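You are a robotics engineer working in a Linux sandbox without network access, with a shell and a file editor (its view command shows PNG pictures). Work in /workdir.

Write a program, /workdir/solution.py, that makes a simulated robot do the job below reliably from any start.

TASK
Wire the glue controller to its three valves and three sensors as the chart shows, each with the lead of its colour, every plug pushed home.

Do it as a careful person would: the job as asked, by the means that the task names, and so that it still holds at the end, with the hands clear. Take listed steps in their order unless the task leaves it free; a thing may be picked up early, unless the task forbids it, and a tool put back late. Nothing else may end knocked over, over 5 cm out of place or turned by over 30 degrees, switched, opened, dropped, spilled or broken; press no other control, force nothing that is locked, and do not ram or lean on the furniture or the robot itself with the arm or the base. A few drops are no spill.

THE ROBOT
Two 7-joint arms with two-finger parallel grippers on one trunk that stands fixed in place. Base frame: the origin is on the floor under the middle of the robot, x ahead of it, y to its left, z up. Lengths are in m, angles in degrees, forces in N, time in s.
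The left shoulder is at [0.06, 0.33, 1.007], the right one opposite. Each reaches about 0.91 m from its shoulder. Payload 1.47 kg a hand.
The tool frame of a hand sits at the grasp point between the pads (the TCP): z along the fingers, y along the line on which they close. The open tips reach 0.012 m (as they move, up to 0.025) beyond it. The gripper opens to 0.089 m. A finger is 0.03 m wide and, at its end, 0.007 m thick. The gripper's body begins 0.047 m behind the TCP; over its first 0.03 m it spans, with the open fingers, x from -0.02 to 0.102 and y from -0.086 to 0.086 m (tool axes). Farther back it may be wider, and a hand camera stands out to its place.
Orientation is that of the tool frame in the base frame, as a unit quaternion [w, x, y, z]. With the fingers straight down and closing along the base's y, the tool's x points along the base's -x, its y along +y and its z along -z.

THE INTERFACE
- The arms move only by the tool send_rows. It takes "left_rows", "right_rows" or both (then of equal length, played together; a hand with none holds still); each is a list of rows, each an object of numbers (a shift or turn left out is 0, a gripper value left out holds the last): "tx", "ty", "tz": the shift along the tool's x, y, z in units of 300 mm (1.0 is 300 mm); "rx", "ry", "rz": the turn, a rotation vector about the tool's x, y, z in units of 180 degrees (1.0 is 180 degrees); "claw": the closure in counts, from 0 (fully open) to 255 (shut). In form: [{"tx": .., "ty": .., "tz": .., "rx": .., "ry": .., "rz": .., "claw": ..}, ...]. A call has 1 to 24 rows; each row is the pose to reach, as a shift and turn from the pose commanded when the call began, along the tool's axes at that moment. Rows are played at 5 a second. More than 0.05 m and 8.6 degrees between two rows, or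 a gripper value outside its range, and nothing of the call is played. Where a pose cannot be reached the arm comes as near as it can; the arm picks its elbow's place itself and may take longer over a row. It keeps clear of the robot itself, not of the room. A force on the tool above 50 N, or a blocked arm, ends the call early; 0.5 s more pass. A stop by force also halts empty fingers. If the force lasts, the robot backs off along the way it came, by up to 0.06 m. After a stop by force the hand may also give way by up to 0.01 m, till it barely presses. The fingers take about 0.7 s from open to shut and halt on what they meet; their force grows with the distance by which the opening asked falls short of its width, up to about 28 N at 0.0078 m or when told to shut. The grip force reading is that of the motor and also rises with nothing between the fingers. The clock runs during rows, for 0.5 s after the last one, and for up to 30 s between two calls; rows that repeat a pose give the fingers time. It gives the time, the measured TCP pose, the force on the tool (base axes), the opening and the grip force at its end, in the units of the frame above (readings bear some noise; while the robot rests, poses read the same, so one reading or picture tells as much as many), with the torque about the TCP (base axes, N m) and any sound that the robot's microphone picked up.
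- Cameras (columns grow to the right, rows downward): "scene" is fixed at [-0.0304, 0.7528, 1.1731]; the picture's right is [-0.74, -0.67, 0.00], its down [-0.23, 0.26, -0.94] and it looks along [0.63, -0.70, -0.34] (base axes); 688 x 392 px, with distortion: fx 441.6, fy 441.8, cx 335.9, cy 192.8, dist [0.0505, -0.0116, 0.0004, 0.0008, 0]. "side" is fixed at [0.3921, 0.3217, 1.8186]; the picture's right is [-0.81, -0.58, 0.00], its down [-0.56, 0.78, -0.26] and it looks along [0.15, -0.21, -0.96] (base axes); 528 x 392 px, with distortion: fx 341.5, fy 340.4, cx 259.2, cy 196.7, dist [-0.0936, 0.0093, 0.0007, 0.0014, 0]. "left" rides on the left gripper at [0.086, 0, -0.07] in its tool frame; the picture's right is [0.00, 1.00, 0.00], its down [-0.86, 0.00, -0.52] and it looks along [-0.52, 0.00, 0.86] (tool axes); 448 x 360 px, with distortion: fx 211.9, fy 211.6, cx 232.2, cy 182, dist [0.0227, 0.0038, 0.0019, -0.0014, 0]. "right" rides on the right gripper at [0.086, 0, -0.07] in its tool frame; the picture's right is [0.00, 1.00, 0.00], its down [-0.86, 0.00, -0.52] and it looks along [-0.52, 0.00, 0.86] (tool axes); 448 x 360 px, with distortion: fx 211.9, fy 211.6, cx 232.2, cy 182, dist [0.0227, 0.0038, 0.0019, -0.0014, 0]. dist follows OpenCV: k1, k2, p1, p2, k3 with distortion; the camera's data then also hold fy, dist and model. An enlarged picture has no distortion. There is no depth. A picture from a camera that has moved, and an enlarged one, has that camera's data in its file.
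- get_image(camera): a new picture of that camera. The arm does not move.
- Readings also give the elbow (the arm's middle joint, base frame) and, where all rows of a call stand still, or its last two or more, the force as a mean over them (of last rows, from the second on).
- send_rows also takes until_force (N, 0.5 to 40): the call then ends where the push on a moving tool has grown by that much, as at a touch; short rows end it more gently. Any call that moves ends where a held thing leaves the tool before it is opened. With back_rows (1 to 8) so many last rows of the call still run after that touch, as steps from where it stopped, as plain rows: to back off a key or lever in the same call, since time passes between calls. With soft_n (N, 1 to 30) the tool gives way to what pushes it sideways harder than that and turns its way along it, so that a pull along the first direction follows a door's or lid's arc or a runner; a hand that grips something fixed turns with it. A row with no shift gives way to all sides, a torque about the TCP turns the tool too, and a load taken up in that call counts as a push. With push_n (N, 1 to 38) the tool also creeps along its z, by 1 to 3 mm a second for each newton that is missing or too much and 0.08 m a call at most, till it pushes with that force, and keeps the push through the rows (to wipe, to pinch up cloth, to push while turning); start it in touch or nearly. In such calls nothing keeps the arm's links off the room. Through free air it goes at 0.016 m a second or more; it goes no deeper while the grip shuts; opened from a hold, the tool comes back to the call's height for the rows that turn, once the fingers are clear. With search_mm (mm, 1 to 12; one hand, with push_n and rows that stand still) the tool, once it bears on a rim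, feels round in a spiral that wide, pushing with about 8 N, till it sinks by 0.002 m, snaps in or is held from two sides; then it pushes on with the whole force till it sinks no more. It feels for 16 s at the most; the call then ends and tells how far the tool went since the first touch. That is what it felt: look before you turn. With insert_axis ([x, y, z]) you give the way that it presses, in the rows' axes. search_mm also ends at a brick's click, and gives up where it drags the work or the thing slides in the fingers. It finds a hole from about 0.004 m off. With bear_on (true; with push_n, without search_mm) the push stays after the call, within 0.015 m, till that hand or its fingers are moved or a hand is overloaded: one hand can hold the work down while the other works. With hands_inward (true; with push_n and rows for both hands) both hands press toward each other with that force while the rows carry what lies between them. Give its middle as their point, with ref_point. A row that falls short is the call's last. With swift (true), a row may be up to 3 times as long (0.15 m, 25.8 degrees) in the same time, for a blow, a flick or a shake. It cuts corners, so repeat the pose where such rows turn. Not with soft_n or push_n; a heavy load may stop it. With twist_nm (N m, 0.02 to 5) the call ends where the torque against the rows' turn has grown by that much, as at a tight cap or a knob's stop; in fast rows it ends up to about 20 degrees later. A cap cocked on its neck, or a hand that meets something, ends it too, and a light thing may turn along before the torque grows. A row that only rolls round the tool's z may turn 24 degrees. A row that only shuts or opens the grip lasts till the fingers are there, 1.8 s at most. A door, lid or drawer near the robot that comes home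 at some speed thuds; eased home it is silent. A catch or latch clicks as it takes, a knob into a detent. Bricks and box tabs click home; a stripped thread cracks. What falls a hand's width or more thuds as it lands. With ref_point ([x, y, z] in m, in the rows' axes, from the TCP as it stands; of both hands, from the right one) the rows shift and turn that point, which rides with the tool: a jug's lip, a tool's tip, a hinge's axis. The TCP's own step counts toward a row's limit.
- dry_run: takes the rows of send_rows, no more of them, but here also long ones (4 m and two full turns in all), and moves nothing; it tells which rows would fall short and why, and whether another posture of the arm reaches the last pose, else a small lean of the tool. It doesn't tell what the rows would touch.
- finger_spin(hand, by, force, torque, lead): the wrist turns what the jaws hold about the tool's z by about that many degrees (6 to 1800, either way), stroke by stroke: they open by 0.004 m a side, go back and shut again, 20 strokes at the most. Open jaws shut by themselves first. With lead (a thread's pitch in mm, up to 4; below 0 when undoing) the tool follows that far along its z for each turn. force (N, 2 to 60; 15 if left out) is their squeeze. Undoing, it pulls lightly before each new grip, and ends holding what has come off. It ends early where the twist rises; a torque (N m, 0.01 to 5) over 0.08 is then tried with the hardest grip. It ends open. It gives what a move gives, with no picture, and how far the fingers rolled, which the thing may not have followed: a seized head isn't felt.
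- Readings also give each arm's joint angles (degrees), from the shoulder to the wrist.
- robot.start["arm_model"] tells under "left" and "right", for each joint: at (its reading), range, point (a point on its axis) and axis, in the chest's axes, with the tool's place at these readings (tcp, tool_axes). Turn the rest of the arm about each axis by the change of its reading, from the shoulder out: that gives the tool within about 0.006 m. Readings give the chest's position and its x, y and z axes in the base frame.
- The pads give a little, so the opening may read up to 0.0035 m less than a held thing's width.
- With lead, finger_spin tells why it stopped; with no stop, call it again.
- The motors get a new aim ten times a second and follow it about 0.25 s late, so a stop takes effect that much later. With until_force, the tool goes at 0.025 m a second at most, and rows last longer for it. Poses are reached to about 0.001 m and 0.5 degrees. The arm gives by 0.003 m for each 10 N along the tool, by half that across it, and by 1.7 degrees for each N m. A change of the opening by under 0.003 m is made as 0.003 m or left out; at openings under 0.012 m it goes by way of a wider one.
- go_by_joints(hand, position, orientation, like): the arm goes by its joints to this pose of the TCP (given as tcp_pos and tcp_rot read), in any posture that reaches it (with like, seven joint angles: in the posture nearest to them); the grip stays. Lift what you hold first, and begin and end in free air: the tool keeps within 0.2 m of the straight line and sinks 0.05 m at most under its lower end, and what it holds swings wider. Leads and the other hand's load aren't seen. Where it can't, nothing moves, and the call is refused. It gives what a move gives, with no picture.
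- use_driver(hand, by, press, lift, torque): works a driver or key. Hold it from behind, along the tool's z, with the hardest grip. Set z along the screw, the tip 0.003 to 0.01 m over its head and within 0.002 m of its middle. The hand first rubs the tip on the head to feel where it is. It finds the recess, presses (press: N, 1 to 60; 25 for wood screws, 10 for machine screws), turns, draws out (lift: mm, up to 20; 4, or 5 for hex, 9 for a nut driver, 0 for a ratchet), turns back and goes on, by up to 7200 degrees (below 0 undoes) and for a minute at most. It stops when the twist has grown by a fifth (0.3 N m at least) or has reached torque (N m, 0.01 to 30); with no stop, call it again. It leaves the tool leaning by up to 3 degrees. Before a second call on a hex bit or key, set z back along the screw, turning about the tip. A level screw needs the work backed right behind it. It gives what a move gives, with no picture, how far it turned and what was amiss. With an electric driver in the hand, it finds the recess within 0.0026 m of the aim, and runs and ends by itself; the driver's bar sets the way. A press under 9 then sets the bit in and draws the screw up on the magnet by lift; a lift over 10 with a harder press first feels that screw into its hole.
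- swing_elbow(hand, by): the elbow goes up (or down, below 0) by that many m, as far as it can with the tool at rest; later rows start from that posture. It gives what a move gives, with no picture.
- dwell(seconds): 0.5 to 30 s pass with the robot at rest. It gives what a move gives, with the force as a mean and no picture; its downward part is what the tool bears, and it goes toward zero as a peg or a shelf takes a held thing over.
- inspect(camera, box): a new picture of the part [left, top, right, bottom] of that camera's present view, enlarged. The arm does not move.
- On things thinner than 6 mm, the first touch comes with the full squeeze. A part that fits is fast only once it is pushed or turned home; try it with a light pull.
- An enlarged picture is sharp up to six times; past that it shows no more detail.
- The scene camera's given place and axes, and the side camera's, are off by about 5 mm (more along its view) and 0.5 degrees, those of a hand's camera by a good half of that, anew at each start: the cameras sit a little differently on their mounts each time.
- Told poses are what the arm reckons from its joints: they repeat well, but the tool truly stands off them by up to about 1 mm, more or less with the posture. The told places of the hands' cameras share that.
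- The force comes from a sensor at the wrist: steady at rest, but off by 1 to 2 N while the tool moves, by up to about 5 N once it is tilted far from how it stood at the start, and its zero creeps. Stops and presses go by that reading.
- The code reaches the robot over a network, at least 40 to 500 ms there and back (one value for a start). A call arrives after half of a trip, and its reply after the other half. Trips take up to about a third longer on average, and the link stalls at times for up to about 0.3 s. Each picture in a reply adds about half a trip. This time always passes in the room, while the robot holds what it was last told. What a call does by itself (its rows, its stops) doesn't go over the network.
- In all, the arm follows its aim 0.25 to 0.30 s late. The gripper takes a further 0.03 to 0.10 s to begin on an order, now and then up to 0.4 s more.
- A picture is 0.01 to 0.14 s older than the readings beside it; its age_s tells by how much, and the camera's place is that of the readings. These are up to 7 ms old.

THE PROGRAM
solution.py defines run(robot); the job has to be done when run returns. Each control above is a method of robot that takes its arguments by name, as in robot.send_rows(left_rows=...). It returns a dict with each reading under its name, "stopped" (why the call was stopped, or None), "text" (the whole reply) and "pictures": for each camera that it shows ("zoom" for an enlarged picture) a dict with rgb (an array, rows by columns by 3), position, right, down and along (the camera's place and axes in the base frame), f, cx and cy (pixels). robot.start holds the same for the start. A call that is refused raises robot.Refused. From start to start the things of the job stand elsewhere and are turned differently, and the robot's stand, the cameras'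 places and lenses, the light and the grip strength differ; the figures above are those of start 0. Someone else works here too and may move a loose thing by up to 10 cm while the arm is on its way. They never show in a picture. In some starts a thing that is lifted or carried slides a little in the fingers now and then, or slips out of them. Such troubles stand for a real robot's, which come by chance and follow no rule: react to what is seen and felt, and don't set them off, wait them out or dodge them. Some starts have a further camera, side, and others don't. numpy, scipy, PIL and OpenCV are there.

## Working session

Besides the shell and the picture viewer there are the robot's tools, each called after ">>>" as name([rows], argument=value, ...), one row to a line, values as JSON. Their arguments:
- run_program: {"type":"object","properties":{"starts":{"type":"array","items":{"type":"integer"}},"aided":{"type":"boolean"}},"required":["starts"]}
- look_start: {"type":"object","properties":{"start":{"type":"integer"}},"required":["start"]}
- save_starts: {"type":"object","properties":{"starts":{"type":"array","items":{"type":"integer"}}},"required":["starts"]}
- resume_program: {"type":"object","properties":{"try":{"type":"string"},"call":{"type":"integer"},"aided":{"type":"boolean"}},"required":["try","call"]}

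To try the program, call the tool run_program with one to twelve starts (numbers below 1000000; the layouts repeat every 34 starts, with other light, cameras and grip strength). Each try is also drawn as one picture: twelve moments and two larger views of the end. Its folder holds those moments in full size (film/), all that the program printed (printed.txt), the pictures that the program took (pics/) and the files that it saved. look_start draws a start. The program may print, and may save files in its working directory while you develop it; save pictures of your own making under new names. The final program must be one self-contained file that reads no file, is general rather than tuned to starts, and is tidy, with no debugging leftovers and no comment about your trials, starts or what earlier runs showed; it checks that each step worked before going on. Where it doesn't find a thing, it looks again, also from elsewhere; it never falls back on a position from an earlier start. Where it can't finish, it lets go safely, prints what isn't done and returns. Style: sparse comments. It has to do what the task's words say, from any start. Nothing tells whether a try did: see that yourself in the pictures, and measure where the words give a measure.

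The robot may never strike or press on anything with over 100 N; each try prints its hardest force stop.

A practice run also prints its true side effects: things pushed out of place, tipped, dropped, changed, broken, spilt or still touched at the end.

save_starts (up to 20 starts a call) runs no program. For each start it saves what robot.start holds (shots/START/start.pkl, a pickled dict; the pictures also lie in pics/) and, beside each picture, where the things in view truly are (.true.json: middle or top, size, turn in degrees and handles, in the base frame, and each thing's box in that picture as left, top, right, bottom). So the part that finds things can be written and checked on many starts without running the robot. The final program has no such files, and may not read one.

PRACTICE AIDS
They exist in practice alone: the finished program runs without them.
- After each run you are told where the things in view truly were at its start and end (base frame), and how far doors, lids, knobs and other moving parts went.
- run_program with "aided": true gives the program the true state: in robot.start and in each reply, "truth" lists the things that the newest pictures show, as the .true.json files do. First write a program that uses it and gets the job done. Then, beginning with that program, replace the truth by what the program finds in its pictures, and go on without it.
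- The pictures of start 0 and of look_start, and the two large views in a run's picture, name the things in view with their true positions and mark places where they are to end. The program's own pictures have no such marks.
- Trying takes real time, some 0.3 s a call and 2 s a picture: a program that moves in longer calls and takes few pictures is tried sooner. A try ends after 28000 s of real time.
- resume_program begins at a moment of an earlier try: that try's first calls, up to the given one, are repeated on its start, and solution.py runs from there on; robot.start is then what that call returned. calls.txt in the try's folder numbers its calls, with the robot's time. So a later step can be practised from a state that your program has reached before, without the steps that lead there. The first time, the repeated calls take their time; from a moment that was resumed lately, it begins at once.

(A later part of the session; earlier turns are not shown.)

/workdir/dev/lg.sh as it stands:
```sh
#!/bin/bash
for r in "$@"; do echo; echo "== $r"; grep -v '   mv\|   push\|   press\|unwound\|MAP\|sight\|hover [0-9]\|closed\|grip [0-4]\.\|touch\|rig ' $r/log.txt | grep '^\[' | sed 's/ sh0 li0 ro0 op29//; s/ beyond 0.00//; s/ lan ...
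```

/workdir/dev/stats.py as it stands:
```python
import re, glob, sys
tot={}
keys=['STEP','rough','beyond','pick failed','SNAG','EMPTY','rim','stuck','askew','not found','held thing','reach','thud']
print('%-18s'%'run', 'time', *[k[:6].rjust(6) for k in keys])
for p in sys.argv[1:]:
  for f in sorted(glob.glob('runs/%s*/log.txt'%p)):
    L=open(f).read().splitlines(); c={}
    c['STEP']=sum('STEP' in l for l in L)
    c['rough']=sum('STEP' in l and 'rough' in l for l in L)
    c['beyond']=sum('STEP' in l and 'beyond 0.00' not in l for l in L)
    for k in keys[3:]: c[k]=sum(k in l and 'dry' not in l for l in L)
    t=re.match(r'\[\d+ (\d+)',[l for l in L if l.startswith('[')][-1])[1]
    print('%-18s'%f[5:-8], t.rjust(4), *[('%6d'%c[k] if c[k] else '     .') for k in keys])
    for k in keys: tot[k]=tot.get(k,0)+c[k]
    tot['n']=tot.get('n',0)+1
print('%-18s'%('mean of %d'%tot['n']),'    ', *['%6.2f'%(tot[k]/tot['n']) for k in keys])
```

```bash
cd /workdir; python3 dev/stats.py 026; dev/lg.sh runs/026_start40 runs/026_start38 | cut -c1-140; grep MAP runs/026_start40/log.txt | head -12 | cut -c1-250
```

```text
run                time   STEP  rough beyond pick f   SNAG  EMPTY    rim  stuck  askew not fo held t  reach   thud
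026_start37        1117     15      2      1      1      .      .      .      .      .      .      .      .      .
026_start38        1240     17      1      .      2      .      1      .      .      1      .      .     34      1
026_start39        1159     18      4      2      .      1      .      .      .      .      1      1      .      .
026_start40        1043     14      3      1      .      .      .      .      .      .      .      .      .      1
026_start41        1014     13      1      .      .      .      .      .      .      .      .      .      .      .
026_start42        1148     15      2      1      .      .      .      .      .      .      .      .      .      .
026_start44        1104     17      2      2      .      .      .      .      .      .      1      .      .      .
026_start45        1262     17      2      1      1      .      .      .      .      .      1      .      .      .
026_start53         915     13      .      .      .      .      .      .      .      .      1      .      .      .
026_start54         945     13      .      .      .      .      .      .      .      .      .      .      .      .
026_start55        1262     16      4      3      .      1      .      .      .      .      .      .      .      .
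026_start56        2167     20      .      .      .      .      .     84      .      3      .      .      .      .
mean of 12               15.67   1.75   0.92   0.33   0.17   0.08   7.00   0.00   0.33   0.33   0.08   2.83   0.17

== runs/026_start40

[31 46] red right 0.6 (88 -194 81) -> port 1 landing (130 -190 -88) +
[66 125] red left -8.0 (124 -179 -70) -> valve A +
[99 210] green left 0.9 (87 218 -61) -> port 4 landing (130 -240 -87)
[112 259] dry left hand would fall short: row 1 (row 1: the arm is stretched; short by 0.036 m and 0.0 degrees; another posture of
[114 261] dry left hand would fall short: row 5, 6, 7, 8, 9, 10, 11, 12 (row 5: the arm is stretched; short by 0.108 m and 4.0 deg
[123 270] green right 1.2 (134 -226 -76) -> encoder landing (120 -70 85) +
[158 352] green right -3.5 (175 24 78) sh-10 li0 ro0 op22 rough -> (120 -60 107)
[162 364] grip 7.4 sh0 li3.8 ro0 op24 (176 23 73)
[168 368] green right -1.2 (191 -95 82) sh13 li-0.5 ro0 op16 rough beyond 0.12 -> (120 -130 90)
[183 419] green right -7.0 (131 -143 103) -> port 4 +
[214 476] blue right 1.2 (94 32 122) sh0 li4.4 ro-15 op22 rough -> (140 360 60) landing (140 100 -86)
[235 537] black right 1.5 (187 -44 -85) -> port 6 landing (100 -340 -80) +
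[268 611] black right -8.3 (94 -311 -50) -> pressure +
[300 666] blue left 1.6 (139 359 58) -> valve C landing (130 470 88) +
[334 743] blue left -8.2 (106 450 67) -> port 3 +
[366 813] white right 1.7 (232 -283 118) -> photo eye landing (130 -430 -87) +
[399 887] white right -8.0 (126 -420 -68) -> port 5 +
== runs/026_start38

[31 46] blue left 0.5 (80 22 92) -> valve C landing (110 -40 -83) +
[65 127] blue left -8.1 (112 -30 -65) -> port 3 +
[96 180] red right 0.6 (111 -231 106) -> port 1 landing (110 -140 -83) +
[131 257] red left -8.2 (97 -149 -71) -> valve A +
[163 339] white right 1.4 (173 -166 109) -> port 5 landing (130 -290 -87) +
[197 412] white right -8.1 (116 -265 -80) -> photo eye +
[227 461] green left 0.7 (73 222 -76) -> port 4 landing (130 -250 -87)
[233 475] pick failed [ 0.0064 -0.0076  0.0219 -0.4375  0.9317  1.5932] True
[242 486] dry right hand would fall short: row 2 (row 2: the arm is stretched; short by 0.014 m and 4.0 degrees; another posture o
[243 486] black right 1.4 (217 38 -112) -> port 6 landing (130 -330 -87)
[248 500] pick failed [ 0.0135  0.034   0.0696  1.1213 -0.1687  0.1109] True
[260 510] dry right hand would fall short: row 1 (row 1: the arm is stretched; short by 0.025 m and 0.0 degrees; another posture o
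[261 510] dry left hand would fall short: row 1, 2, 10, 11 (row 1: the arm would meet the other arm; short by 0.095 m and 37.0 deg
[262 510] dry left hand would fall short: row 1, 2, 5, 6, 7, 8, 9, 10, 11, 12, 13 (row 1: the arm would meet the other arm; short 
[263 510] dry right hand would fall short: row 1, 13 (row 1: the arm is stretched; short by 0.025 m and 0.0 degrees; another postu
[264 510] dry left hand would fall short: row 1, 2, 5, 6, 7, 8, 9, 10, 11, 12, 13, 14 (row 1: the arm would meet the other arm; sh
[265 510] dry right hand would fall short: row 1 (row 1: the arm is stretched; short by 0.005 m and 1.0 degrees; another posture o
[266 510] dry left hand would fall short: row 1, 10, 11 (row 1: the arm would meet the other arm; short by 0.083 m and 37.0 degree
[267 510] dry right hand would fall short: row 1, 10 (row 1: the arm is stretched; short by 0.025 m and 0.0 degrees; another postu
[268 510] dry left hand would fall short: row 1, 2, 10, 11 (row 1: the arm would meet the other arm; short by 0.095 m and 37.0 deg
[269 510] dry left hand would fall short: row 1, 2, 5, 6, 7, 8, 9, 10, 11, 12, 13 (row 1: the arm would meet the other arm; short 
[270 510] dry right hand would fall short: row 1 (row 1: the arm is stretched; short by 0.005 m and 1.0 degrees; another posture o
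[271 510] dry left hand would fall short: row 1, 2, 5, 6, 7, 8, 9, 10, 11, 12, 13, 14, 15 (row 1: the arm would meet the other arm
[272 510] dry left hand would fall short: row 1, 10, 11 (row 1: the arm would meet the other arm; short by 0.083 m and 37.0 degree
[273 510] dry right hand would fall short: row 1, 10 (row 1: the arm is stretched; short by 0.005 m and 1.0 degrees; another postu
[274 510] dry left hand would fall short: row 1, 2, 5, 6, 7, 8, 9, 10, 11, 12, 13, 14 (row 1: the arm would meet the other arm; sh
[275 510] dry left hand would fall short: row 1, 2, 5, 6, 7, 8, 9, 10, 11, 12, 13, 14 (row 1: the arm would meet the other arm; sh
[276 510] dry left hand would fall short: row 1, 2, 5, 6, 7, 8, 9, 10, 11, 12, 13 (row 1: the arm would meet the other arm; short 
[277 510] dry left hand would fall short: row 1, 2, 5, 6, 7, 8, 9, 10, 11, 12, 13 (row 1: the arm would meet the other arm; short 
[278 510] dry left hand would fall short: row 1, 2, 5, 6, 7, 8, 9, 10, 11, 12, 13, 14 (row 1: the arm would meet the other arm; sh
[279 510] dry left hand would fall short: row 1, 2, 5, 6, 7, 8, 9, 10, 11, 12, 13, 14 (row 1: the arm would meet the other arm; sh
[280 510] dry right hand would fall short: row 1, 2, 3, 4, 5, 6, 7, 8, 9, 10, 11, 12, 13, 14, 15 (row 1: joint 4 at its end (1 is 
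[281 510] dry right hand would fall short: row 1, 2, 3, 4, 5, 6, 7, 8, 9, 10, 11, 12, 13, 14, 15 (row 1: joint 4 at its end (1 is 
[291 527] dry right hand would fall short: row 1 (row 1: the arm is stretched; short by 0.026 m and 2.0 degrees; another posture o
[292 527] dry left hand would fall short: row 1, 11 (row 1: the arm would meet the other arm; short by 0.095 m and 37.0 degrees; n
[293 527] dry left hand would fall short: row 1, 2, 5, 6, 7, 8, 9, 10, 11, 12, 13 (row 1: the arm would meet the other arm; short 
[294 527] dry right hand would fall short: row 1 (row 1: the arm is stretched; short by 0.026 m and 2.0 degrees; another posture o
[295 527] dry left hand would fall short: row 1, 2, 5, 6, 7, 8, 9, 10, 11, 12, 13 (row 1: the arm would meet the other arm; short 
[296 527] dry right hand would fall short: row 2, 3, 4, 5, 6, 7, 8, 9, 10, 11, 12, 13 (row 2: joint 4 at its end (1 is at the shou
[297 527] dry right hand would fall short: row 1, 10 (row 1: the arm is stretched; short by 0.026 m and 2.0 degrees; another postu
[298 527] dry left hand would fall short: row 1, 10 (row 1: the arm would meet the other arm; short by 0.095 m and 37.0 degrees; n
[299 527] dry left hand would fall short: row 1, 10, 11 (row 1: the arm would meet the other arm; short by 0.086 m and 37.0 degree
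[300 527] dry left hand would fall short: row 1, 5, 6, 7, 8, 9, 10, 11, 12, 13 (row 1: the arm would meet the other arm; short by 
[301 527] dry right hand would fall short: row 2, 3, 4, 5, 6, 7, 8, 9, 10, 11, 12, 13, 14 (row 2: joint 4 at its end (1 is at the 
[302 527] dry left hand would fall short: row 5, 6, 7, 8, 9, 10, 11, 12, 13 (row 5: the arm would meet the other arm; short by 0.0
[303 527] dry left hand would fall short: row 1, 5, 6, 7, 8, 9, 10, 11, 12, 13 (row 1: the arm would meet the other arm; short by 
[304 527] dry left hand would fall short: row 5, 6, 7, 8, 9, 10, 11, 12, 13, 14 (row 5: the arm would meet the other arm; short by
[305 527] dry left hand would fall short: row 1, 10, 11, 13 (row 1: the arm would meet the other arm; short by 0.086 m and 37.0 de
[306 527] dry right hand would fall short: row 2, 3, 4, 5, 6, 7, 8, 9, 10 (row 2: joint 4 at its end (1 is at the shoulder); short
[307 527] dry left hand would fall short: row 1, 5, 6, 7, 8, 9, 10, 11, 12, 13, 14 (row 1: the arm would meet the other arm; short
[308 527] dry left hand would fall short: row 1, 5, 6, 7, 8, 9, 10, 11, 12, 13, 14 (row 1: the arm would meet the other arm; short
[309 527] dry left hand would fall short: row 1, 5, 6, 7, 8, 9, 10, 11, 12, 13 (row 1: the arm would meet the other arm; short by 
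[310 527] dry left hand would fall short: row 1, 5, 6, 7, 8, 9, 10, 11, 12, 13 (row 1: the arm would meet the other arm; short by 
[311 527] dry left hand would fall short: row 1, 2, 3, 4, 5, 6, 7, 8, 9, 10, 11, 12 (row 1: the arm would meet the other arm; shor
[312 527] dry right hand would fall short: row 1, 2, 3, 4, 5, 6, 7, 8, 9, 10, 11, 12, 13, 14 (row 1: joint 4 at its end (1 is at t
[313 527] dry left hand would fall short: row 1, 2, 4, 5, 6, 7, 8, 9, 10, 11, 12, 13 (row 1: the arm would meet the other arm; sho
[314 527] dry right hand would fall short: row 1, 2, 3, 4, 5, 6, 7, 8, 9, 10, 11, 12 (row 1: joint 4 at its end (1 is at the shoul
[315 527] dry left hand would fall short: row 1, 5, 6, 7, 8, 9, 10, 11, 12, 13, 14 (row 1: the arm would meet the other arm; short
[324 546] dry right hand would fall short: row 1 (row 1: the arm is stretched; short by 0.029 m and 2.0 degrees; another posture o
[325 546] dry left hand would fall short: row 1, 2, 3, 4, 5, 6, 7, 8, 9, 10, 11, 12, 13 (row 1: the arm would meet the other arm; 
[326 546] dry right hand would fall short: row 1 (row 1: the arm is stretched; short by 0.029 m and 2.0 degrees; another posture o
[327 546] dry left hand would fall short: row 5, 6, 7, 8, 9, 10, 11, 12, 13 (row 5: the arm would meet the other arm; short by 0.0
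[328 546] dry left hand would fall short: row 5, 6, 7, 8, 9, 10, 11, 12, 13 (row 5: the arm would meet the other arm; short by 0.0
[329 546] black right 3.2 (213 42 -112) sh0 li0 ro0 op22 -> port 6 landing (120 50 83) +
[362 623] black right -8.4 (71 50 54) -> pressure +
[394 700] green left 2.3 (74 222 -76) sh0 li0 ro0 op22 -> port 4 landing (170 -300 -96)
[411 755] held askew [ 0.6257 -0.0044  0.8234  0.2696  7.8474  0.    ] 0.0000
[426 809] EMPTY valve C
[427 809] yellow left 1.5 (223 197 -107) -> port 2 landing (140 370 90) +
[459 880] yellow left -5.9 (108 328 60) sh0 li3.8 ro0 op24 -> valve B +
[492 937] green right 1.9 (103 -365 -42) -> encoder landing (100 -480 -78) +
[527 1022] green right -4.5 (45 -450 -55) sh10 li0 ro0 op22 rough -> (100 -480 -104)
[544 1053] green right -7.7 (95 -483 -81) -> port 4
[554 1066] green right -4.1 (95 -483 -81) -> port 4 +
[19 25] MAP red:(88 -194 81),(39 -203 79) yel:(248 234 -66),(222 252 -56) blu:(92 31 124),(52 60 127) gre:(87 219 -61),(132 196 -67) whi:(212 -265 123),(233 -282 118) bla:(187 -45 -89),(238 -47 -89)
[30 46] MAP red:(88 -194 81),(39 -203 77) yel:(248 234 -67),(222 252 -56) blu:(52 60 127),(92 30 125) gre:(88 219 -61),(132 196 -67) whi:(212 -266 124),(233 -283 118) bla:(188 -46 -87),(238 -47 -88)
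[65 125] MAP red:(124 -179 -70) yel:(248 235 -66),(222 252 -57) blu:(92 31 126),(52 61 128) gre:(88 219 -61),(132 196 -67) whi:(213 -265 124),(233 -283 118) bla:(236 -61 -81),(235 -26 -81)
[98 210] MAP yel:(248 235 -66),(222 252 -57) blu:(52 60 127),(93 31 126) gre:(87 218 -61),(131 197 -65) whi:(213 -266 125),(233 -282 117) bla:(239 -48 -82),(187 -45 -89)
[122 270] MAP yel:(248 235 -67),(222 253 -57) blu:(92 32 126),(52 60 127) gre:(134 -226 -76),(64 -49 40) whi:(213 -265 124),(233 -282 118) bla:(188 -45 -89),(239 -47 -85)
[157 352] MAP yel:(249 234 -68),(222 252 -57) blu:(53 61 128),(94 32 122) gre:(175 24 78) whi:(212 -266 124),(233 -282 118) bla:(236 -60 -84),(234 -27 -85)
[167 368] MAP yel:(248 235 -67),(222 253 -57) blu:(53 61 127),(94 32 123) gre:(175 24 78) whi:(213 -265 124),(233 -282 118) bla:(239 -48 -85),(179 26 66)
[182 419] MAP yel:(248 235 -67),(222 252 -56) blu:(93 31 124),(52 60 128) gre:(131 -143 103) whi:(233 -282 117),(213 -265 124) bla:(238 -46 -84),(187 -45 -86)
[213 476] MAP yel:(248 235 -67),(222 253 -56) blu:(94 32 122),(52 61 127) whi:(213 -265 125),(233 -283 117) bla:(238 -47 -85),(187 -45 -86)
[234 537] MAP yel: blu:(140 359 58),(151 124 -32) whi:(213 -266 123),(233 -282 118) bla:(239 -48 -84),(187 -44 -85)
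[267 611] MAP yel: blu:(151 124 -32),(139 359 57) whi:(213 -266 124),(232 -283 117) bla:(94 -311 -50)
[299 666] MAP yel: blu:(139 359 58),(151 124 -32) whi:(213 -265 124),(233 -283 118)
```

```bash
cd /workdir; awk -v a=213 -v b=234 '{n=substr($1,2)+0} n>=a && n<=b' runs/026_start40/log.txt | grep -v MAP | cut -c1-200; echo; awk -v a=227 -v b=260 '{n=substr($1,2)+0} n>=a && n<=b' runs/026_start38/log.txt | grep -v MAP| cut -c1-250; python3 dev/top.py runs/026_start40 /tmp/a.png 213 234
```

```text
[214 476] STEP blue right cost 1.2 (94 32 122) sh0 li4.4 ro-15 op22 rough beyond 0.00 -> (140 360 60) landing (140 100 -86)
[215 484]    mv r [0.574, -0.09, 0.845, 122.448, 30.0, 0.0] err  F [-0.1, -0.4, 0.4] w 0.0289 [38, 37, -31, 92, 48, 75, -133]  
[215 484]    mv l [0.3, 0.53, 1.07, 0.0, 20.0, 0.0] err  F [0.6, -0.5, 0.5] w 0.0285 [10, -63, -37, 141, -28, 76, -12]  
[217 487]    mv r [0.631, -0.057, 0.925, 126.06, 30.0, 0.0] err  F [0.0, -0.3, 0.1] w 0.0289 [30, 47, -27, 61, 46, 92, -123]  
[217 487]    mv l [0.3, 0.53, 1.07, 0.0, 20.0, 0.0] err  F [0.4, -0.5, 0.7] w 0.0285 [10, -63, -37, 141, -28, 76, -12]  
[218 487] hover 0.97 [0.091  0.0306 0.0071] [124.1   0.7] true-est [-1.8, -0.9, 1.0] tilt 0
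[218 487] grip 2.0 sh0 li4.4 ro-15 op22 rough (91 31 124)
[219 490]    mv r [0.587, -0.018, 0.795, 124.088, 30.0, -15.0] err  F [-0.4, -0.6, 0.5] w 0.0215 [42, 40, -25, 97, 62, 57, -147]  
[220 492]    mv r [0.591, -0.015, 0.774, 124.088, 30.0, -15.0] err  F [-0.2, -0.4, 0.4] w 0.0215 [40, 43, -24, 95, 64, 56, -148]  
[221 493]    mv r [0.591, -0.015, 0.774, 124.088, 30.0, -15.0] err  F [-0.4, -0.6, 2.8] w 0.0155 [40, 43, -24, 95, 64, 56, -148]  
[221 493] closed 0.0155 short 0.0000 False
[222 513]    mv r [0.61, 0.05, 1.245, 34.643, 49.934, 0.0] err  F [0.0, -0.2, -0.5] w 0.0152 [78, 9, -47, 88, 12, 36, -7]  
[223 518]    mv r [0.573, 0.066, 1.252, 37.643, 46.382, 0.0] err  F [0.0, -0.5, -0.4] w 0.0152 [80, 6, -46, 87, 8, 43, -4]  
[224 524]    mv r [0.534, 0.318, 0.868, 60.0, 30.0, 0.0] err  F [-0.2, -0.8, 0.3] w 0.0152 [63, 57, -17, 60, 27, 36, -21]  
[225 525]    mv r [0.534, 0.318, 0.796, 60.0, 30.0, 0.0] err  F [0.1, -0.5, 0.0] w 0.0152 [63, 64, -16, 59, 31, 30, -24]  
[226 528]    mv r [0.534, 0.318, 0.771, 60.0, 30.0, 0.0] err [0.3, -0.1, 4.1, -0.0, 0.2, -0.2] F [-0.1, -0.3, 0.7] w 0.0152 [62, 67, -16, 58, 31, 28, -24] stopped in row 3 (right hand): the force on t
[227 529]    mv r [0.534, 0.318, 0.775, 59.994, 30.168, -0.151] err  F [-0.1, -0.7, 0.1] w 0.0226 [62, 67, -16, 58, 31, 28, -24]  thud, thud
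[228 531]    mv r [0.534, 0.318, 0.861, 60.0, 30.0, 0.0] err  F [-0.1, -0.2, -0.7] w 0.0226 [63, 58, -17, 59, 28, 36, -21]  
[229 535]    mv l [0.435, 0.229, 1.04, 0.124, 22.0, 0.0] err  F [0.4, -0.6, 0.6] w 0.0884 [26, -34, -6, 143, -14, 51, 27]  
[229 535]    mv r [0.436, -0.291, 1.04, 0.124, 22.0, 0.0] err  F [0.3, -0.1, 0.2] w 0.0888 [58, -49, -38, 142, -42, 64, 40]  
[230 537]    unwound right [13.2, -37.0, -4.9, 144.7, -8.1, 50.5, 12.4] [ 0.0001  0.0003  0.0006 -0.0118  0.1477 -0.022 ] None

[227 461] STEP green left cost 0.7 (73 222 -76) sh0 li0 ro0 op29 beyond 0.00 -> port 4 landing (130 -250 -87)
[228 468]    mv l [0.48, 0.295, 0.845, -76.398, 30.0, 0.0] err  F [-0.8, 0.0, -0.1] w 0.0288 [86, -32, -94, 143, -4, 33, -82]  
[228 468]    mv r [0.3, -0.53, 1.07, 0.0, 20.0, 0.0] err  F [-0.2, 0.0, 0.0] w 0.0288 [-16, -50, -23, 142, -7, 69, -32]  
[230 470]    mv l [0.537, 0.308, 0.845, -75.676, 30.0, 0.0] err  F [-0.2, 0.0, -0.2] w 0.0288 [101, -35, -107, 130, -6, 36, -81]  
[230 470]    mv r [0.3, -0.53, 1.07, 0.0, 20.0, 0.0] err  F [-0.1, -0.1, -0.2] w 0.0288 [-16, -50, -23, 142, -7, 69, -32]  
[231 470] hover 0.75 [0.0747 0.2242 0.008 ] [-74.6 -21.5] true-est [4.3, -0.2, 0.3] tilt 0
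[231 470] grip 0.0 sh0 li0 ro0 op29 (75 224 -75)
[232 473]    mv l [0.555, 0.24, 0.795, -74.554, 10.0, 0.0] err [2.9, -2.2, 4.4, -0.1, 0.3, 0.5] F [0.8, -1.9, 6.6] w 0.0288 [138, -29, -130, 124, -22, 34, -53]  
[233 475]    mv l [0.553, 0.247, 0.774, -74.554, 10.0, 0.0] err [6.4, -7.6, 21.9, -0.4, 0.9, 1.6] F [-1.3, -0.7, 4.9] w 0.0288 [138, -30, -130, 125, -24, 32, -52] stopped in row 4 (left hand): the force on the tool changed by as much as was asked; th
[233 475] pick failed [ 0.0064 -0.0076  0.0219 -0.4375  0.9317  1.5932] True
[234 476]    mv l [0.559, 0.24, 0.796, -74.992, 10.932, 1.593] err  F [-1.3, -0.2, 3.1] w 0.0333 [138, -30, -130, 125, -24, 32, -52]  
[235 478]    mv l [0.558, 0.228, 0.83, -74.554, 10.0, 0.0] err [-1.3, 0.5, -2.8, 0.0, -0.4, -0.3] F [-0.7, 0.2, -0.2] w 0.0328 [136, -27, -125, 122, -20, 40, -52]  
[236 481]    mv l [0.383, 0.278, 1.04, 0.27, 22.0, 0.0] err [2.7, -1.1, 1.6, -0.0, -0.4, 0.1] F [-0.7, 0.1, 0.4] w 0.0885 [134, 66, -142, 147, 44, 74, -28]  
[236 481]    mv r [0.386, -0.242, 1.04, 0.27, 22.0, 0.0] err  F [-0.1, 0.0, 0.0] w 0.0885 [-4, -48, 18, 149, 11, 56, 6]  
[237 486]    unwound left [14.2, -48.7, -1.9, 151.2, -7.5, 56.1, 15.9] [ 0.     -0.0002  0.0001 -0.0446  0.1477 -0.044 ] None
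[242 486] dry right hand would fall short: row 2 (row 2: the arm is stretched; short by 0.014 m and 4.0 degrees; another posture of the arm reaches the last pose)
[243 486] STEP black right cost 1.4 (217 38 -112) sh0 li0 ro0 op29 beyond 0.00 -> port 6 landing (130 -330 -87)
[244 494]    mv r [0.383, 0.144, 0.845, -111.615, 30.0, 0.0] err  F [-0.4, 0.6, -0.3] w 0.0283 [-101, -71, 119, 43, 43, 112, 151]  
[244 494]    mv l [0.3, 0.53, 1.07, 0.0, 20.0, 0.0] err  F [-0.7, 0.0, -0.1] w 0.0291 [3, -59, -34, 142, -22, 73, -18]  
[246 498]    mv r [0.44, 0.125, 0.845, -110.768, 30.0, 0.0] err  F [0.2, 0.1, 0.0] w 0.0283 [-123, -73, 163, 23, 6, 114, 160]  
[246 498]    mv l [0.3, 0.53, 1.07, 0.0, 20.0, 0.0] err  F [-1.1, -0.3, 0.1] w 0.0291 [3, -59, -34, 142, -22, 73, -18]  
[247 498] hover 0.94 [0.2137 0.0416 0.0089] [-112.4    1.4] no truth
[247 498] grip 0.0 sh0 li0 ro0 op29 (214 41 -112)
[248 500]    mv r [0.421, 0.072, 0.792, -112.429, 30.0, 0.0] err [13.5, 34.0, 47.6, 1.1, -0.2, 0.1] F [0.2, 0.3, 0.0] w 0.0283 [-128, -87, 163, -4, 8, 126, 161]  
[248 500] pick failed [ 0.0135  0.034   0.0696  1.1213 -0.1687  0.1109] True
[249 501]    mv r [0.434, 0.106, 0.84, -111.308, 29.831, 0.111] err  F [0.2, 0.3, 0.1] w 0.0325 [-128, -87, 163, -4, 8, 126, 161]  
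[250 503]    mv r [0.421, 0.072, 0.83, -112.429, 30.0, 0.0] err [12.9, 32.8, 9.1, 0.9, 0.3, -0.2] F [-0.2, 0.2, -0.4] w 0.0325 [-128, -87, 161, -4, 10, 126, 161]  
[251 504]    mv l [0.419, 0.208, 1.04, 0.27, 22.0, 0.0] err [-105.9, 285.6, 27.3, -0.3, -1.8, 0.0] F [-0.8, 0.1, -0.2] w 0.0888 [3, -59, -29, 145, -20, 72, -14]  
[251 504]    mv r [0.42, -0.172, 1.04, 0.27, 22.0, 0.0] err [13.1, 276.6, -198.5, -111.6, 8.2, -0.2] F [0.2, 0.7, 0.0] w 0.0888 [-128, -86, 161, -4, 10, 126, 161]  
[252 506]    mv l [0.419, 0.208, 1.04, 0.0, 20.169, 0.0] err [-27.4, 74.8, 7.1, 0.0, -0.0, 0.2] F [-0.9, -0.3, 0.3] w 0.0888 [14, -46, -3, 148, -7, 58, 14]  
[253 507]    mv l [0.419, 0.208, 1.04, 0.27, 22.0, 0.0] err [-27.5, 74.9, 7.1, -0.2, -1.9, 0.1] F [-1.0, -0.3, 0.4] w 0.0888 [14, -46, -3, 148, -7, 58, 14]  
[254 508]    mv r [0.42, -0.172, 1.04, -111.312, 30.221, -0.156] err [13.7, 274.3, -197.0, -0.0, 0.6, 0.0] F [0.1, 0.1, 0.0] w 0.0888 [-128, -86, 161, -3, 10, 126, 161]  
[255 510]    mv r [0.42, -0.172, 1.04, 0.27, 22.0, 0.0] err [14.8, 274.2, -195.8, -111.0, 8.7, -0.2] F [0.1, 0.1, 0.1] w 0.0888 [-128, -86, 160, -3, 10, 126, 160]  
[260 510] dry right hand would fall short: row 1 (row 1: the arm is stretched; short by 0.025 m and 0.0 degrees; another posture of the arm reaches the last pose)
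```

View /tmp/a.png

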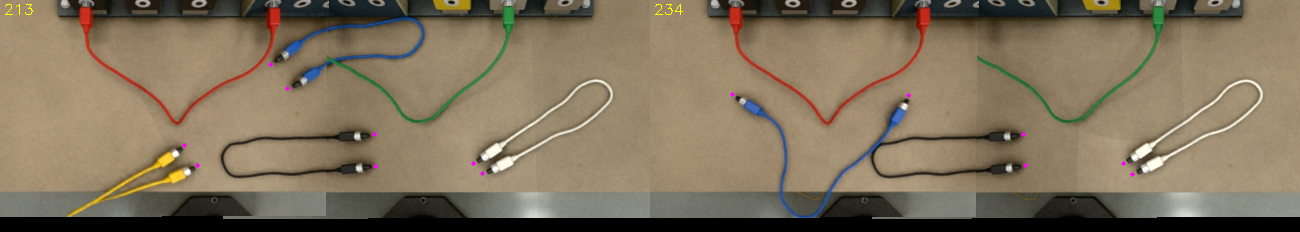

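```bash
cd /workdir; awk -v a=282 -v b=290 '{n=substr($1,2)+0} n>=a && n<=b' runs/026_start38/log.txt | grep -v 'MAP\|dry'| cut -c1-200;  awk -v a=316 -v b=323 '{n=substr($1,2)+0} n>=a && n<=b' runs/026_start38/log.txt | grep -v 'MAP\|dry'| cut -c1-200; echo; awk -v a=394 -v b=426 '{n=substr($1,2)+0} n>=a && n<=b' runs/026_start38/log.txt | grep -v 'dry'| cut -c1-200;  python3 dev/top.py runs/026_start38 /tmp/a.png 226 393 426 491; ls runs/026_start38/*map.pkl | tail -32 | xargs -n1 basename | tr '\n' ' '
```

```text
[282 523]    mv l [0.419, 0.208, 1.04, 0.27, 22.0, -0.0] err [-26.8, 73.5, 7.1, -0.2, -1.9, 0.1] F [-1.0, -0.2, 0.6] w 0.0888 [14, -45, -3, 148, -7, 58, 14]  
[282 523]    mv r [0.42, -0.172, 1.04, 0.27, 22.0, 0.0] err [14.6, 274.0, -194.8, -110.6, 8.8, -0.2] F [0.1, 0.3, 0.0] w 0.0888 [-128, -86, 160, -3, 10, 126, 160]  
[283 524]    mv l [0.419, 0.208, 1.04, 0.02, 20.149, 0.113] err [-26.8, 73.6, 7.1, 0.0, 0.0, 0.0] F [-1.0, -0.1, 0.5] w 0.0888 [14, -45, -3, 148, -7, 58, 14]  
[284 525]    mv l [0.419, 0.208, 1.04, 0.27, 22.0, 0.0] err [-26.8, 73.6, 7.1, -0.2, -1.9, 0.1] F [-0.9, -0.2, 0.6] w 0.0888 [14, -45, -3, 148, -7, 58, 14]  
[285 526]    mv r [0.42, -0.172, 1.04, -110.343, 30.79, -0.231] err [16.1, 271.6, -192.9, 0.0, 0.0, 0.0] F [0.0, 0.3, 0.2] w 0.0888 [-128, -86, 160, -4, 10, 127, 159]  
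[286 527]    mv r [0.42, -0.172, 1.04, 0.27, 22.0, 0.0] err [15.9, 271.5, -191.8, -110.1, 8.8, -0.7] F [0.1, 0.3, 0.1] w 0.0888 [-128, -86, 160, -4, 10, 127, 159]  
[316 543]    mv l [0.358, 0.348, 1.04, 0.27, 22.0, 0.0] err [16.9, -32.7, 3.0, -0.3, -0.8, -0.2] F [-0.5, 0.2, 0.7] w 0.0888 [12, -52, -7, 152, -9, 59, 10]  
[316 543]    mv r [0.361, -0.312, 1.04, 0.27, 22.0, 0.0] err [76.0, 410.6, -191.3, -109.5, 9.2, -0.7] F [0.1, 0.2, -0.1] w 0.0888 [-128, -85, 160, -3, 10, 127, 158]  
[317 544]    mv l [0.358, 0.348, 1.04, -0.042, 21.204, -0.225] err  F [-1.0, -0.2, -0.3] w 0.0888 [10, -56, -11, 154, -11, 61, 6]  
[318 545]    mv r [0.361, -0.312, 1.04, -109.223, 31.245, -0.719] err [75.6, 409.8, -190.4, -0.1, -0.0, 0.0] F [-0.2, 0.5, -0.1] w 0.0888 [-128, -86, 160, -3, 10, 127, 158]  
[319 546]    mv r [0.361, -0.312, 1.04, 0.27, 22.0, -0.0] err [76.2, 408.7, -189.5, -109.6, 9.2, -0.7] F [0.0, 0.5, 0.0] w 0.0888 [-128, -86, 160, -4, 10, 128, 158]  

[394 700] STEP green left cost 2.3 (74 222 -76) sh0 li0 ro0 op22 beyond 0.00 -> port 4 landing (170 -300 -96)
[395 707]    mv l [0.48, 0.294, 0.845, -75.952, 30.0, 0.0] err [-1.3, 1.7, 0.2, -0.0, -0.1, 0.3] F [-0.4, -0.2, -0.7] w 0.0288 [85, -25, -92, 143, 8, 32, -91]  
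[395 707]    mv r [0.3, -0.53, 1.07, 0.0, 20.0, 0.0] err  F [-0.5, 0.5, 0.0] w 0.0288 [16, -67, -38, 140, -32, 79, -8]  
[397 709]    mv l [0.538, 0.308, 0.845, -75.084, 30.0, 0.0] err  F [-0.4, 0.2, -0.1] w 0.0288 [104, -30, -110, 131, 4, 35, -88]  
[397 709]    mv r [0.3, -0.53, 1.07, 0.0, 20.0, 0.0] err  F [-0.6, 0.4, 0.0] w 0.0288 [16, -67, -38, 141, -32, 79, -8]  
[398 709] hover 0.70 [0.0739 0.2256 0.0057] [-71.8 -20. ] true-est [3.5, -0.6, 2.6] tilt 0
[398 709] grip 1.3 sh0 li0 ro0 op22 (74 226 -72)
[399 712]    mv l [0.556, 0.242, 0.794, -71.843, 10.037, 0.0] err [3.2, -1.6, 3.2, -0.0, 0.1, 0.8] F [1.8, -1.6, 5.9] w 0.0221 [143, -27, -135, 125, -18, 32, -53]  
[400 714]    mv l [0.553, 0.249, 0.773, -71.843, 10.037, 0.0] err [-3.1, 1.6, -4.3, 0.1, -0.2, 0.1] F [-0.2, -0.4, -0.2] w 0.0216 [143, -30, -138, 126, -21, 29, -52]  pop
[401 715]    mv l [0.55, 0.25, 0.769, -71.843, 10.037, 0.0] err  F [-0.5, -0.4, -0.1] w 0.0151 [143, -30, -138, 126, -21, 29, -52]  
[401 715] closed 0.0151 short -0.0043 False
[402 735]    mv l [0.568, 0.219, 1.245, -12.298, 30.0, 0.0] err  F [-0.6, -0.7, -1.1] w 0.0151 [116, 25, -124, 92, 30, 72, -19]  thud
[403 741]    mv l [0.471, -0.28, 1.252, -54.912, 70.077, 0.0] err [1.5, -1.6, -1.1, 0.2, -0.0, 0.1] F [-0.6, -0.9, -0.9] w 0.0151 [110, 34, -71, 82, 72, 21, -44]  
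[404 744]    mv l [0.463, -0.317, 1.252, -58.045, 73.023, 0.0] err  F [-0.9, -0.9, -1.4] w 0.0151 [104, 36, -64, 76, 77, 20, -48]  
[405 749]    mv l [0.515, -0.002, 0.878, 0.27, 30.0, 0.0] err  F [-0.6, -0.3, -0.1] w 0.0151 [115, 54, -80, 122, 59, 34, 6]  
[406 751]    mv l [0.535, -0.002, 0.815, 0.27, 30.0, 0.0] err [0.0, 1.8, 0.9, 0.2, 0.0, 0.2] F [-1.0, -0.7, 0.1] w 0.0151 [105, 57, -68, 118, 66, 28, 1]  
[408 754]    mv r [0.471, -0.292, 0.89, 0.27, 30.0, 30.0] err  F [-0.7, 0.2, -0.2] w 0.0288 [62, -38, -75, 162, -20, 5, 9]  
[409 755]    mv l [0.535, -0.002, 0.815, 0.27, 30.0, 0.0] err  F [-0.5, -0.3, -0.2] w 0.0151 [105, 57, -68, 119, 66, 28, 1]  
[411 755] sight est-exp [-11.7   0.2 -10.1   0.   21.2] tilt 21.2 socket [ 1.7 -2.5  0. ] [True, True] [0.16 0.19] true-est [14.8, 0.1, 15.2] tilt 19
[411 755] held askew [ 0.6257 -0.0044  0.8234  0.2696  7.8474  0.    ] 0.0000
[412 759]    mv r [0.3, -0.53, 1.07, 0.0, 20.0, 0.0] err  F [-0.6, 0.6, -0.4] w 0.0288 [15, -66, -38, 141, -32, 79, -8]  
[414 781]    mv l [0.584, 0.23, 1.245, -10.756, 30.0, 0.0] err  F [-0.7, -0.3, -0.7] w 0.0151 [108, 24, -118, 90, 30, 73, -19]  
[415 785]    mv l [0.52, -0.016, 1.252, -36.991, 33.348, 0.0] err  F [-0.4, -0.5, -0.7] w 0.0151 [116, 26, -104, 83, 37, 72, -21]  
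[416 791]    mv l [0.515, -0.33, 0.883, -60.0, 30.0, 0.0] err  F [-0.7, -0.4, -0.6] w 0.0151 [79, 65, -50, 56, 60, 48, -29]  
[417 793]    mv l [0.515, -0.33, 0.795, -60.0, 30.0, 0.0] err  F [-0.9, -0.7, -0.5] w 0.0151 [78, 73, -46, 56, 65, 41, -33]  
[418 795]    mv l [0.515, -0.33, 0.771, -60.0, 30.0, 0.0] err [1.6, 0.4, 0.3, 0.3, -0.0, -0.0] F [-0.3, -0.8, 1.3] w 0.0151 [77, 75, -45, 55, 66, 39, -33]  
[419 797]    mv l [0.515, -0.33, 0.771, -60.0, 30.0, 0.0] err  F [-0.4, -0.3, -0.1] w 0.0224 [77, 75, -45, 55, 66, 39, -33]  
[420 799]    mv l [0.515, -0.33, 0.861, -60.0, 30.0, 0.0] err [1.6, 0.5, -1.1, 0.3, -0.0, -0.0] F [-0.5, -0.3, -0.5] w 0.0221 [79, 67, -50, 57, 63, 46, -31]  
[421 803]    mv l [0.383, 0.278, 1.04, 0.27, 22.0, 0.0] err [-2.7, -1.4, 1.8, 0.1, 0.1, -0.1] F [-0.9, -0.6, 0.0] w 0.0888 [146, 61, -148, 149, 35, 67, -20]  
[421 803]    mv r [0.386, -0.242, 1.04, 0.27, 22.0, 0.0] err  F [-0.8, 0.5, -0.3] w 0.0885 [29, -46, -8, 149, -16, 57, 29]  
[422 809]    unwound left [14.2, -48.5, -1.9, 151.1, -7.4, 56.2, 15.8] [ 0.0001 -0.0001  0.0002 -0.1571 -0.0992 -0.0218] None
[426 809] EMPTY valve C
[426 809] MAP yel:(179 182 -109),(223 197 -107) blu: gre:(103 -364 -41),(165 -29 63)
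290_map.pkl 323_map.pkl 361_map.pkl 393_map.pkl 426_map.pkl 458_map.pkl 491_map.pkl 526_map.pkl 543_map.pkl 553_map.pkl 586_map.pkl 591_map.pkl 596_map.pkl 601_map.pkl 606_map.pkl 611_map.pkl 616_map.pkl 621_map.pkl 626_map.pkl 631_map.pkl 636_map.pkl 641_map.pkl 646_map.pkl 651_map.pkl 656_map.pkl 661_map.pkl 666_map.pkl 671_map.pkl 676_map.pkl 681_map.pkl 686_map.pkl 691_map.pkl 
```

View /tmp/a.png

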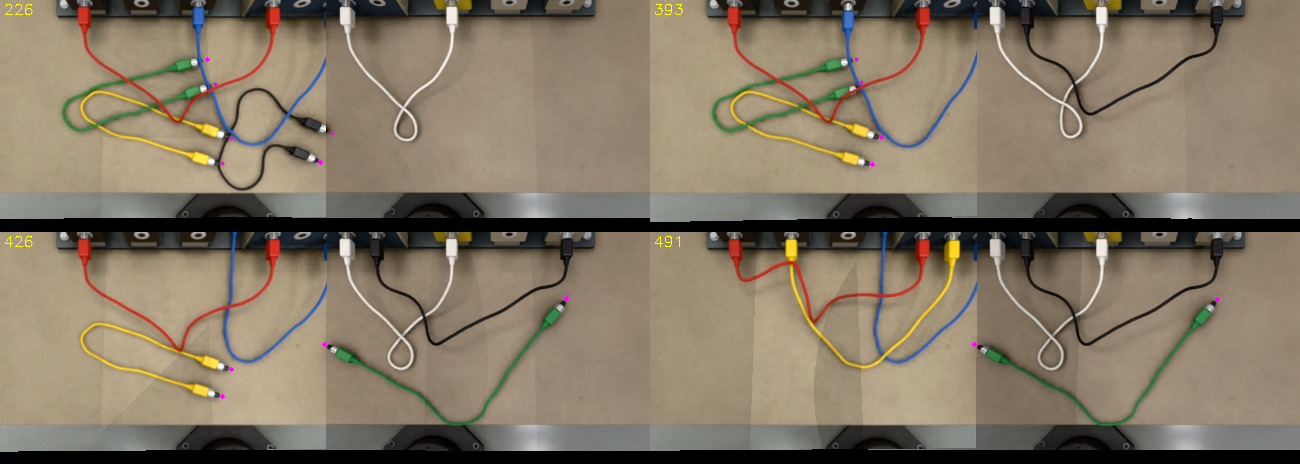

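```bash
cd /workdir; dev/lg.sh runs/026_start56 | cut -c1-120 | awk '/rim/ {n++; next} {if (n) print "   rim x" n; n=0; print}'; grep 'sight\|rig \|touch' runs/026_start56/log.txt | cut -c1-170
```

```text
== runs/026_start56

[35 37] blue right 0.7 (122 -53 112) -> port 3 landing (100 -150 -77)
   rim x15
[128 200] red right 0.6 (108 -237 59) -> port 1 landing (110 -150 -83)
   rim x15
[228 373] red left 1.1 (108 -156 -53) -> port 1 landing (130 410 88) +
[263 443] red left -7.9 (132 404 70) -> valve A +
[294 483] white right 1.3 (161 -162 126) -> port 5 landing (130 -290 -88)
   rim x15
[391 648] white right 1.4 (130 -324 -81) -> photo eye landing (130 -440 -88) +
[426 726] white right -7.1 (141 -424 -96) -> port 5
[439 767] held askew [ 0.6089 -0.1921  0.8148 -0.04   27.8896  0.    ] 0.0005
[452 794] white left -7.0 (156 49 80) -> port 5
   rim x8
[533 893] black right 1.4 (168 -71 -82) -> port 6 landing (130 -330 -87)
   rim x15
[635 1068] black right 1.4 (95 -256 65) -> port 6 landing (100 -330 -80)
   rim x1
[659 1126] held askew [ 0.6066 -0.2339  0.8121 -0.04   25.583   0.    ] 0.0008
[675 1170] green left 2.0 (134 243 -124) sh0 li3.8 ro0 op24 -> port 4 landing (70 280 77) +
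[710 1236] green right -8.4 (73 266 58) -> encoder +
[742 1312] blue left 0.9 (101 36 -78) -> port 3 landing (100 250 80) +
[776 1378] blue left -8.7 (40 244 26) -> valve C +
[806 1416] yellow left 1.6 (258 231 -103) -> valve B landing (100 480 78) +
[843 1483] yellow left -8.2 (98 469 57) -> port 2 +
[883 1550] dry left hand would fall short: row 2, 5, 7 (row 2: the arm is stretched; short by 0.015 m and 3.0 degrees; a
[884 1550] black right 2.7 (116 -329 -57) -> pressure landing (100 -480 -70)
[901 1607] held askew [ 0.6084 -0.4994  0.8131 -0.04   29.0978  0.    ] 0.0000
[917 1654] black left 3.0 (156 2 39) -> port 6 landing (140 10 90)
   rim x15
[1046 1851] black left 3.4 (170 316 -44) -> port 6 landing (140 10 90) +
[1081 1916] black right -7.0 (148 43 62) -> pressure +
[25 26] touch left [0.7402] 0.7370 [-0.1  0.   0.8]
[28 32] touch right [0.7402 0.7402] 0.7370 [-0.6  0.   0.8]
[29 34] rig [ 0.631  -0.1302  0.7922] -0.0400 [-0.2316  0.7696 -1.9315  6.9267 -2.3115  1.8581] [-0.1281 -1.3667 -3.5343  0.8037 -3.8589  2.9399]
[51 85] sight est-exp [-3.1  0.1  2.7 -0.  -1.2] tilt -1.0 socket [0.8 0.5 0. ] [True, False] [0.29 0.81] true-est [3.0, -0.9, -2.2] tilt 0
[57 91] sight est-exp [ 0.1  0.4  0.3  0.  -0.4] tilt -0.6 socket [0.9 0.8 0. ] [True, False] [0.29 0.77] true-est [3.7, -0.9, -2.8] tilt 0
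[86 122] sight est-exp [-0.2 -0.4 -1.2 -0.   3.7] tilt 3.0 socket [0.8 0.8 0. ] [True, False] [0.28 0.6 ] true-est [3.3, -0.6, -0.7] tilt 0
[144 248] sight est-exp [-2.9 -0.3  3.   0.  -2. ] tilt -2.1 socket [0.8 0.  0. ] [True, False] [0.26 0.81] true-est [2.9, -0.3, -2.1] tilt -2
[150 253] sight est-exp [-0.6  0.5  1.2  0.  -1. ] tilt -1.5 socket [0.4 0.3 0. ] [True, False] [0.31 0.82] true-est [3.1, -0.3, -2.9] tilt -1
[181 287] sight est-exp [ 0.3 -0.1  0.2  0.   0.3] tilt -1.2 socket [0.4 0.5 0. ] [True, False] [0.28 0.77] true-est [3.2, 0.3, -2.4] tilt 0
[244 424] sight est-exp [ 1.5  0.1 -0.9  0.  -3.8] tilt -4.1 socket [-1.8 -0.9  0. ] [True, True] [0.4  0.61] true-est [2.4, 0.7, -0.8] tilt -3
[276 466] sight est-exp [-0.3 -0.1  0.9  0.  -1.6] tilt -1.6 socket [-1.4 -3.1  0. ] [True, True] [0.27 0.58] true-est [1.8, 0.4, -0.9] tilt 0
[310 531] sight est-exp [-4.5 -0.   2.6 -0.   0.3] tilt 0.2 socket [0.7 0.8 0. ] [True, False] [0.24 0.76] true-est [3.8, -0.2, -2.3] tilt 1
[316 537] sight est-exp [ 0.   0.3 -0.8  0.   1.6] tilt 1.4 socket [1. 1. 0.] [True, False] [0.24 0.74] true-est [3.4, -0.6, -2.0] tilt 1
[346 571] sight est-exp [-0.6 -0.  -0.1 -0.   0.6] tilt 1.9 socket [0.5 1.  0. ] [True, False] [0.22 0.81] true-est [3.6, -0.6, -2.3] tilt 2
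[408 703] sight est-exp [-2.1 -0.1 -0.3 -0.   0.3] tilt 0.6 socket [1.2 1.5 0. ] [True, True] [0.57 0.73] true-est [-0.4, -0.1, 0.5] tilt 0
[439 767] sight est-exp [-6.3 -0.3  1.1 -0.   3. ] tilt 3.1 socket [0.8 1.  0. ] [True, False] [0.23 0.66] true-est [3.3, -0.2, -0.8] tilt 0
[465 820] sight est-exp [-2.4  0.2 -0.4 -0.   9.5] tilt 9.4 socket [-1.9  0.   0. ] [True, True] [0.56 0.25] true-est [4.3, -0.0, 2.5] tilt 4
[475 831] sight est-exp [-0.8 -0.5 -1.5 -0.   2.3] tilt 10.9 socket [-2.1 -0.2  0. ] [True, True] [0.57 0.24] true-est [3.8, 0.5, 2.5] tilt 4
[514 873] sight est-exp [ 2.2  0.3  3.8  0.  -9.2] tilt 1.0 socket [-1.9 -0.2  0. ] [True, True] [0.42 0.57] true-est [2.5, 0.3, -0.7] tilt 3
[549 943] sight est-exp [-5.4  0.   2.1 -0.   0.1] tilt -0.0 socket [0.8 1.  0. ] [True, False] [0.26 0.67] no truth
[555 949] sight est-exp [ 0.4 -0.1 -0.1 -0.  -0.7] tilt -0.9 socket [1.2 1.1 0. ] [True, False] [0.22 0.73] no truth
[588 986] sight est-exp [-0.5  0.4  0.4 -0.  -0.7] tilt -1.3 socket [1.2 1.1 0. ] [True, False] [0.23 0.76] no truth
[651 1118] sight est-exp [-3.1 -0.3  5.1 -0.   0.4] tilt 0.4 socket [1.  1.3 0. ] [True, False] [0.23 0.65] no truth
[659 1126] sight est-exp [-0.4 -0.2 -0.4  0.   4.1] tilt 4.0 socket [0.6 1.  0. ] [True, False] [0.29 0.67] no truth
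[691 1218] sight est-exp [ 0.3 -0.   0.5 -0.  -0.5] tilt -0.4 socket [-2.  -0.2  0. ] [True, True] [0.39 0.54] true-est [2.8, 0.2, -0.8] tilt 1
[724 1292] sight est-exp [-1.   0.6  2.8 -0.  -3.7] tilt -3.6 socket [1.1 1.5 0. ] [True, True] [0.49 0.65] true-est [0.5, -0.6, -0.6] tilt -3
[758 1362] sight est-exp [-0.3  0.6  1.5 -0.  -1. ] tilt -0.8 socket [-2.2 -0.4  0. ] [True, True] [0.44 0.51] true-est [2.4, 0.5, -0.7] tilt 1
[789 1401] sight est-exp [-0.1  0.1 -0.6  0.  -1.3] tilt -1.3 socket [-1.9 -1.7  0. ] [True, True] [0.36 0.54] true-est [2.2, 0.6, -0.5] tilt 0
[822 1463] sight est-exp [-1.  -0.5 -1.8 -0.   5.4] tilt 5.5 socket [-1.5 -2.7  0. ] [True, True] [0.69 0.24] true-est [3.5, 1.2, 1.8] tilt 0
[857 1524] sight est-exp [-2.2  0.3 -2.7 -0.   6. ] tilt 5.8 socket [-1.6 -0.7  0. ] [True, True] [0.7  0.24] true-est [3.6, 0.6, 2.4] tilt 0
[901 1607] sight est-exp [-6.1 -0.3  3.  -0.  -0.5] tilt -0.3 socket [1.3 1.3 0. ] [True, False] [0.2  0.65] no truth
[933 1700] sight est-exp [-1.   0.2 -2.2 -0.   6.7] tilt 6.8 socket [-1.9  0.   0. ] [True, True] [0.68 0.19] no truth
[943 1710] sight est-exp [-0.4 -0.4 -0.1 -0.  -0.2] tilt 4.8 socket [-2.  0.  0.] [True, True] [0.72 0.2 ] no truth
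[987 1758] sight est-exp [-0.2  0.1 -0.4 -0.  -1.1] tilt 3.8 socket [-2.3 -0.2  0. ] [True, True] [0.73 0.22] no truth
[1063 1898] sight est-exp [-0.7  0.  -0.1 -0.   1.2] tilt 1.2 socket [-2.4  0.   0. ] [True, True] [0.69 0.23] no truth
[1095 1960] sight est-exp [ 1.8  0.2  1.   0.  -0.8] tilt -1.0 socket [1.5 1.6 0. ] [True, True] [0.52 0.72] no truth
```

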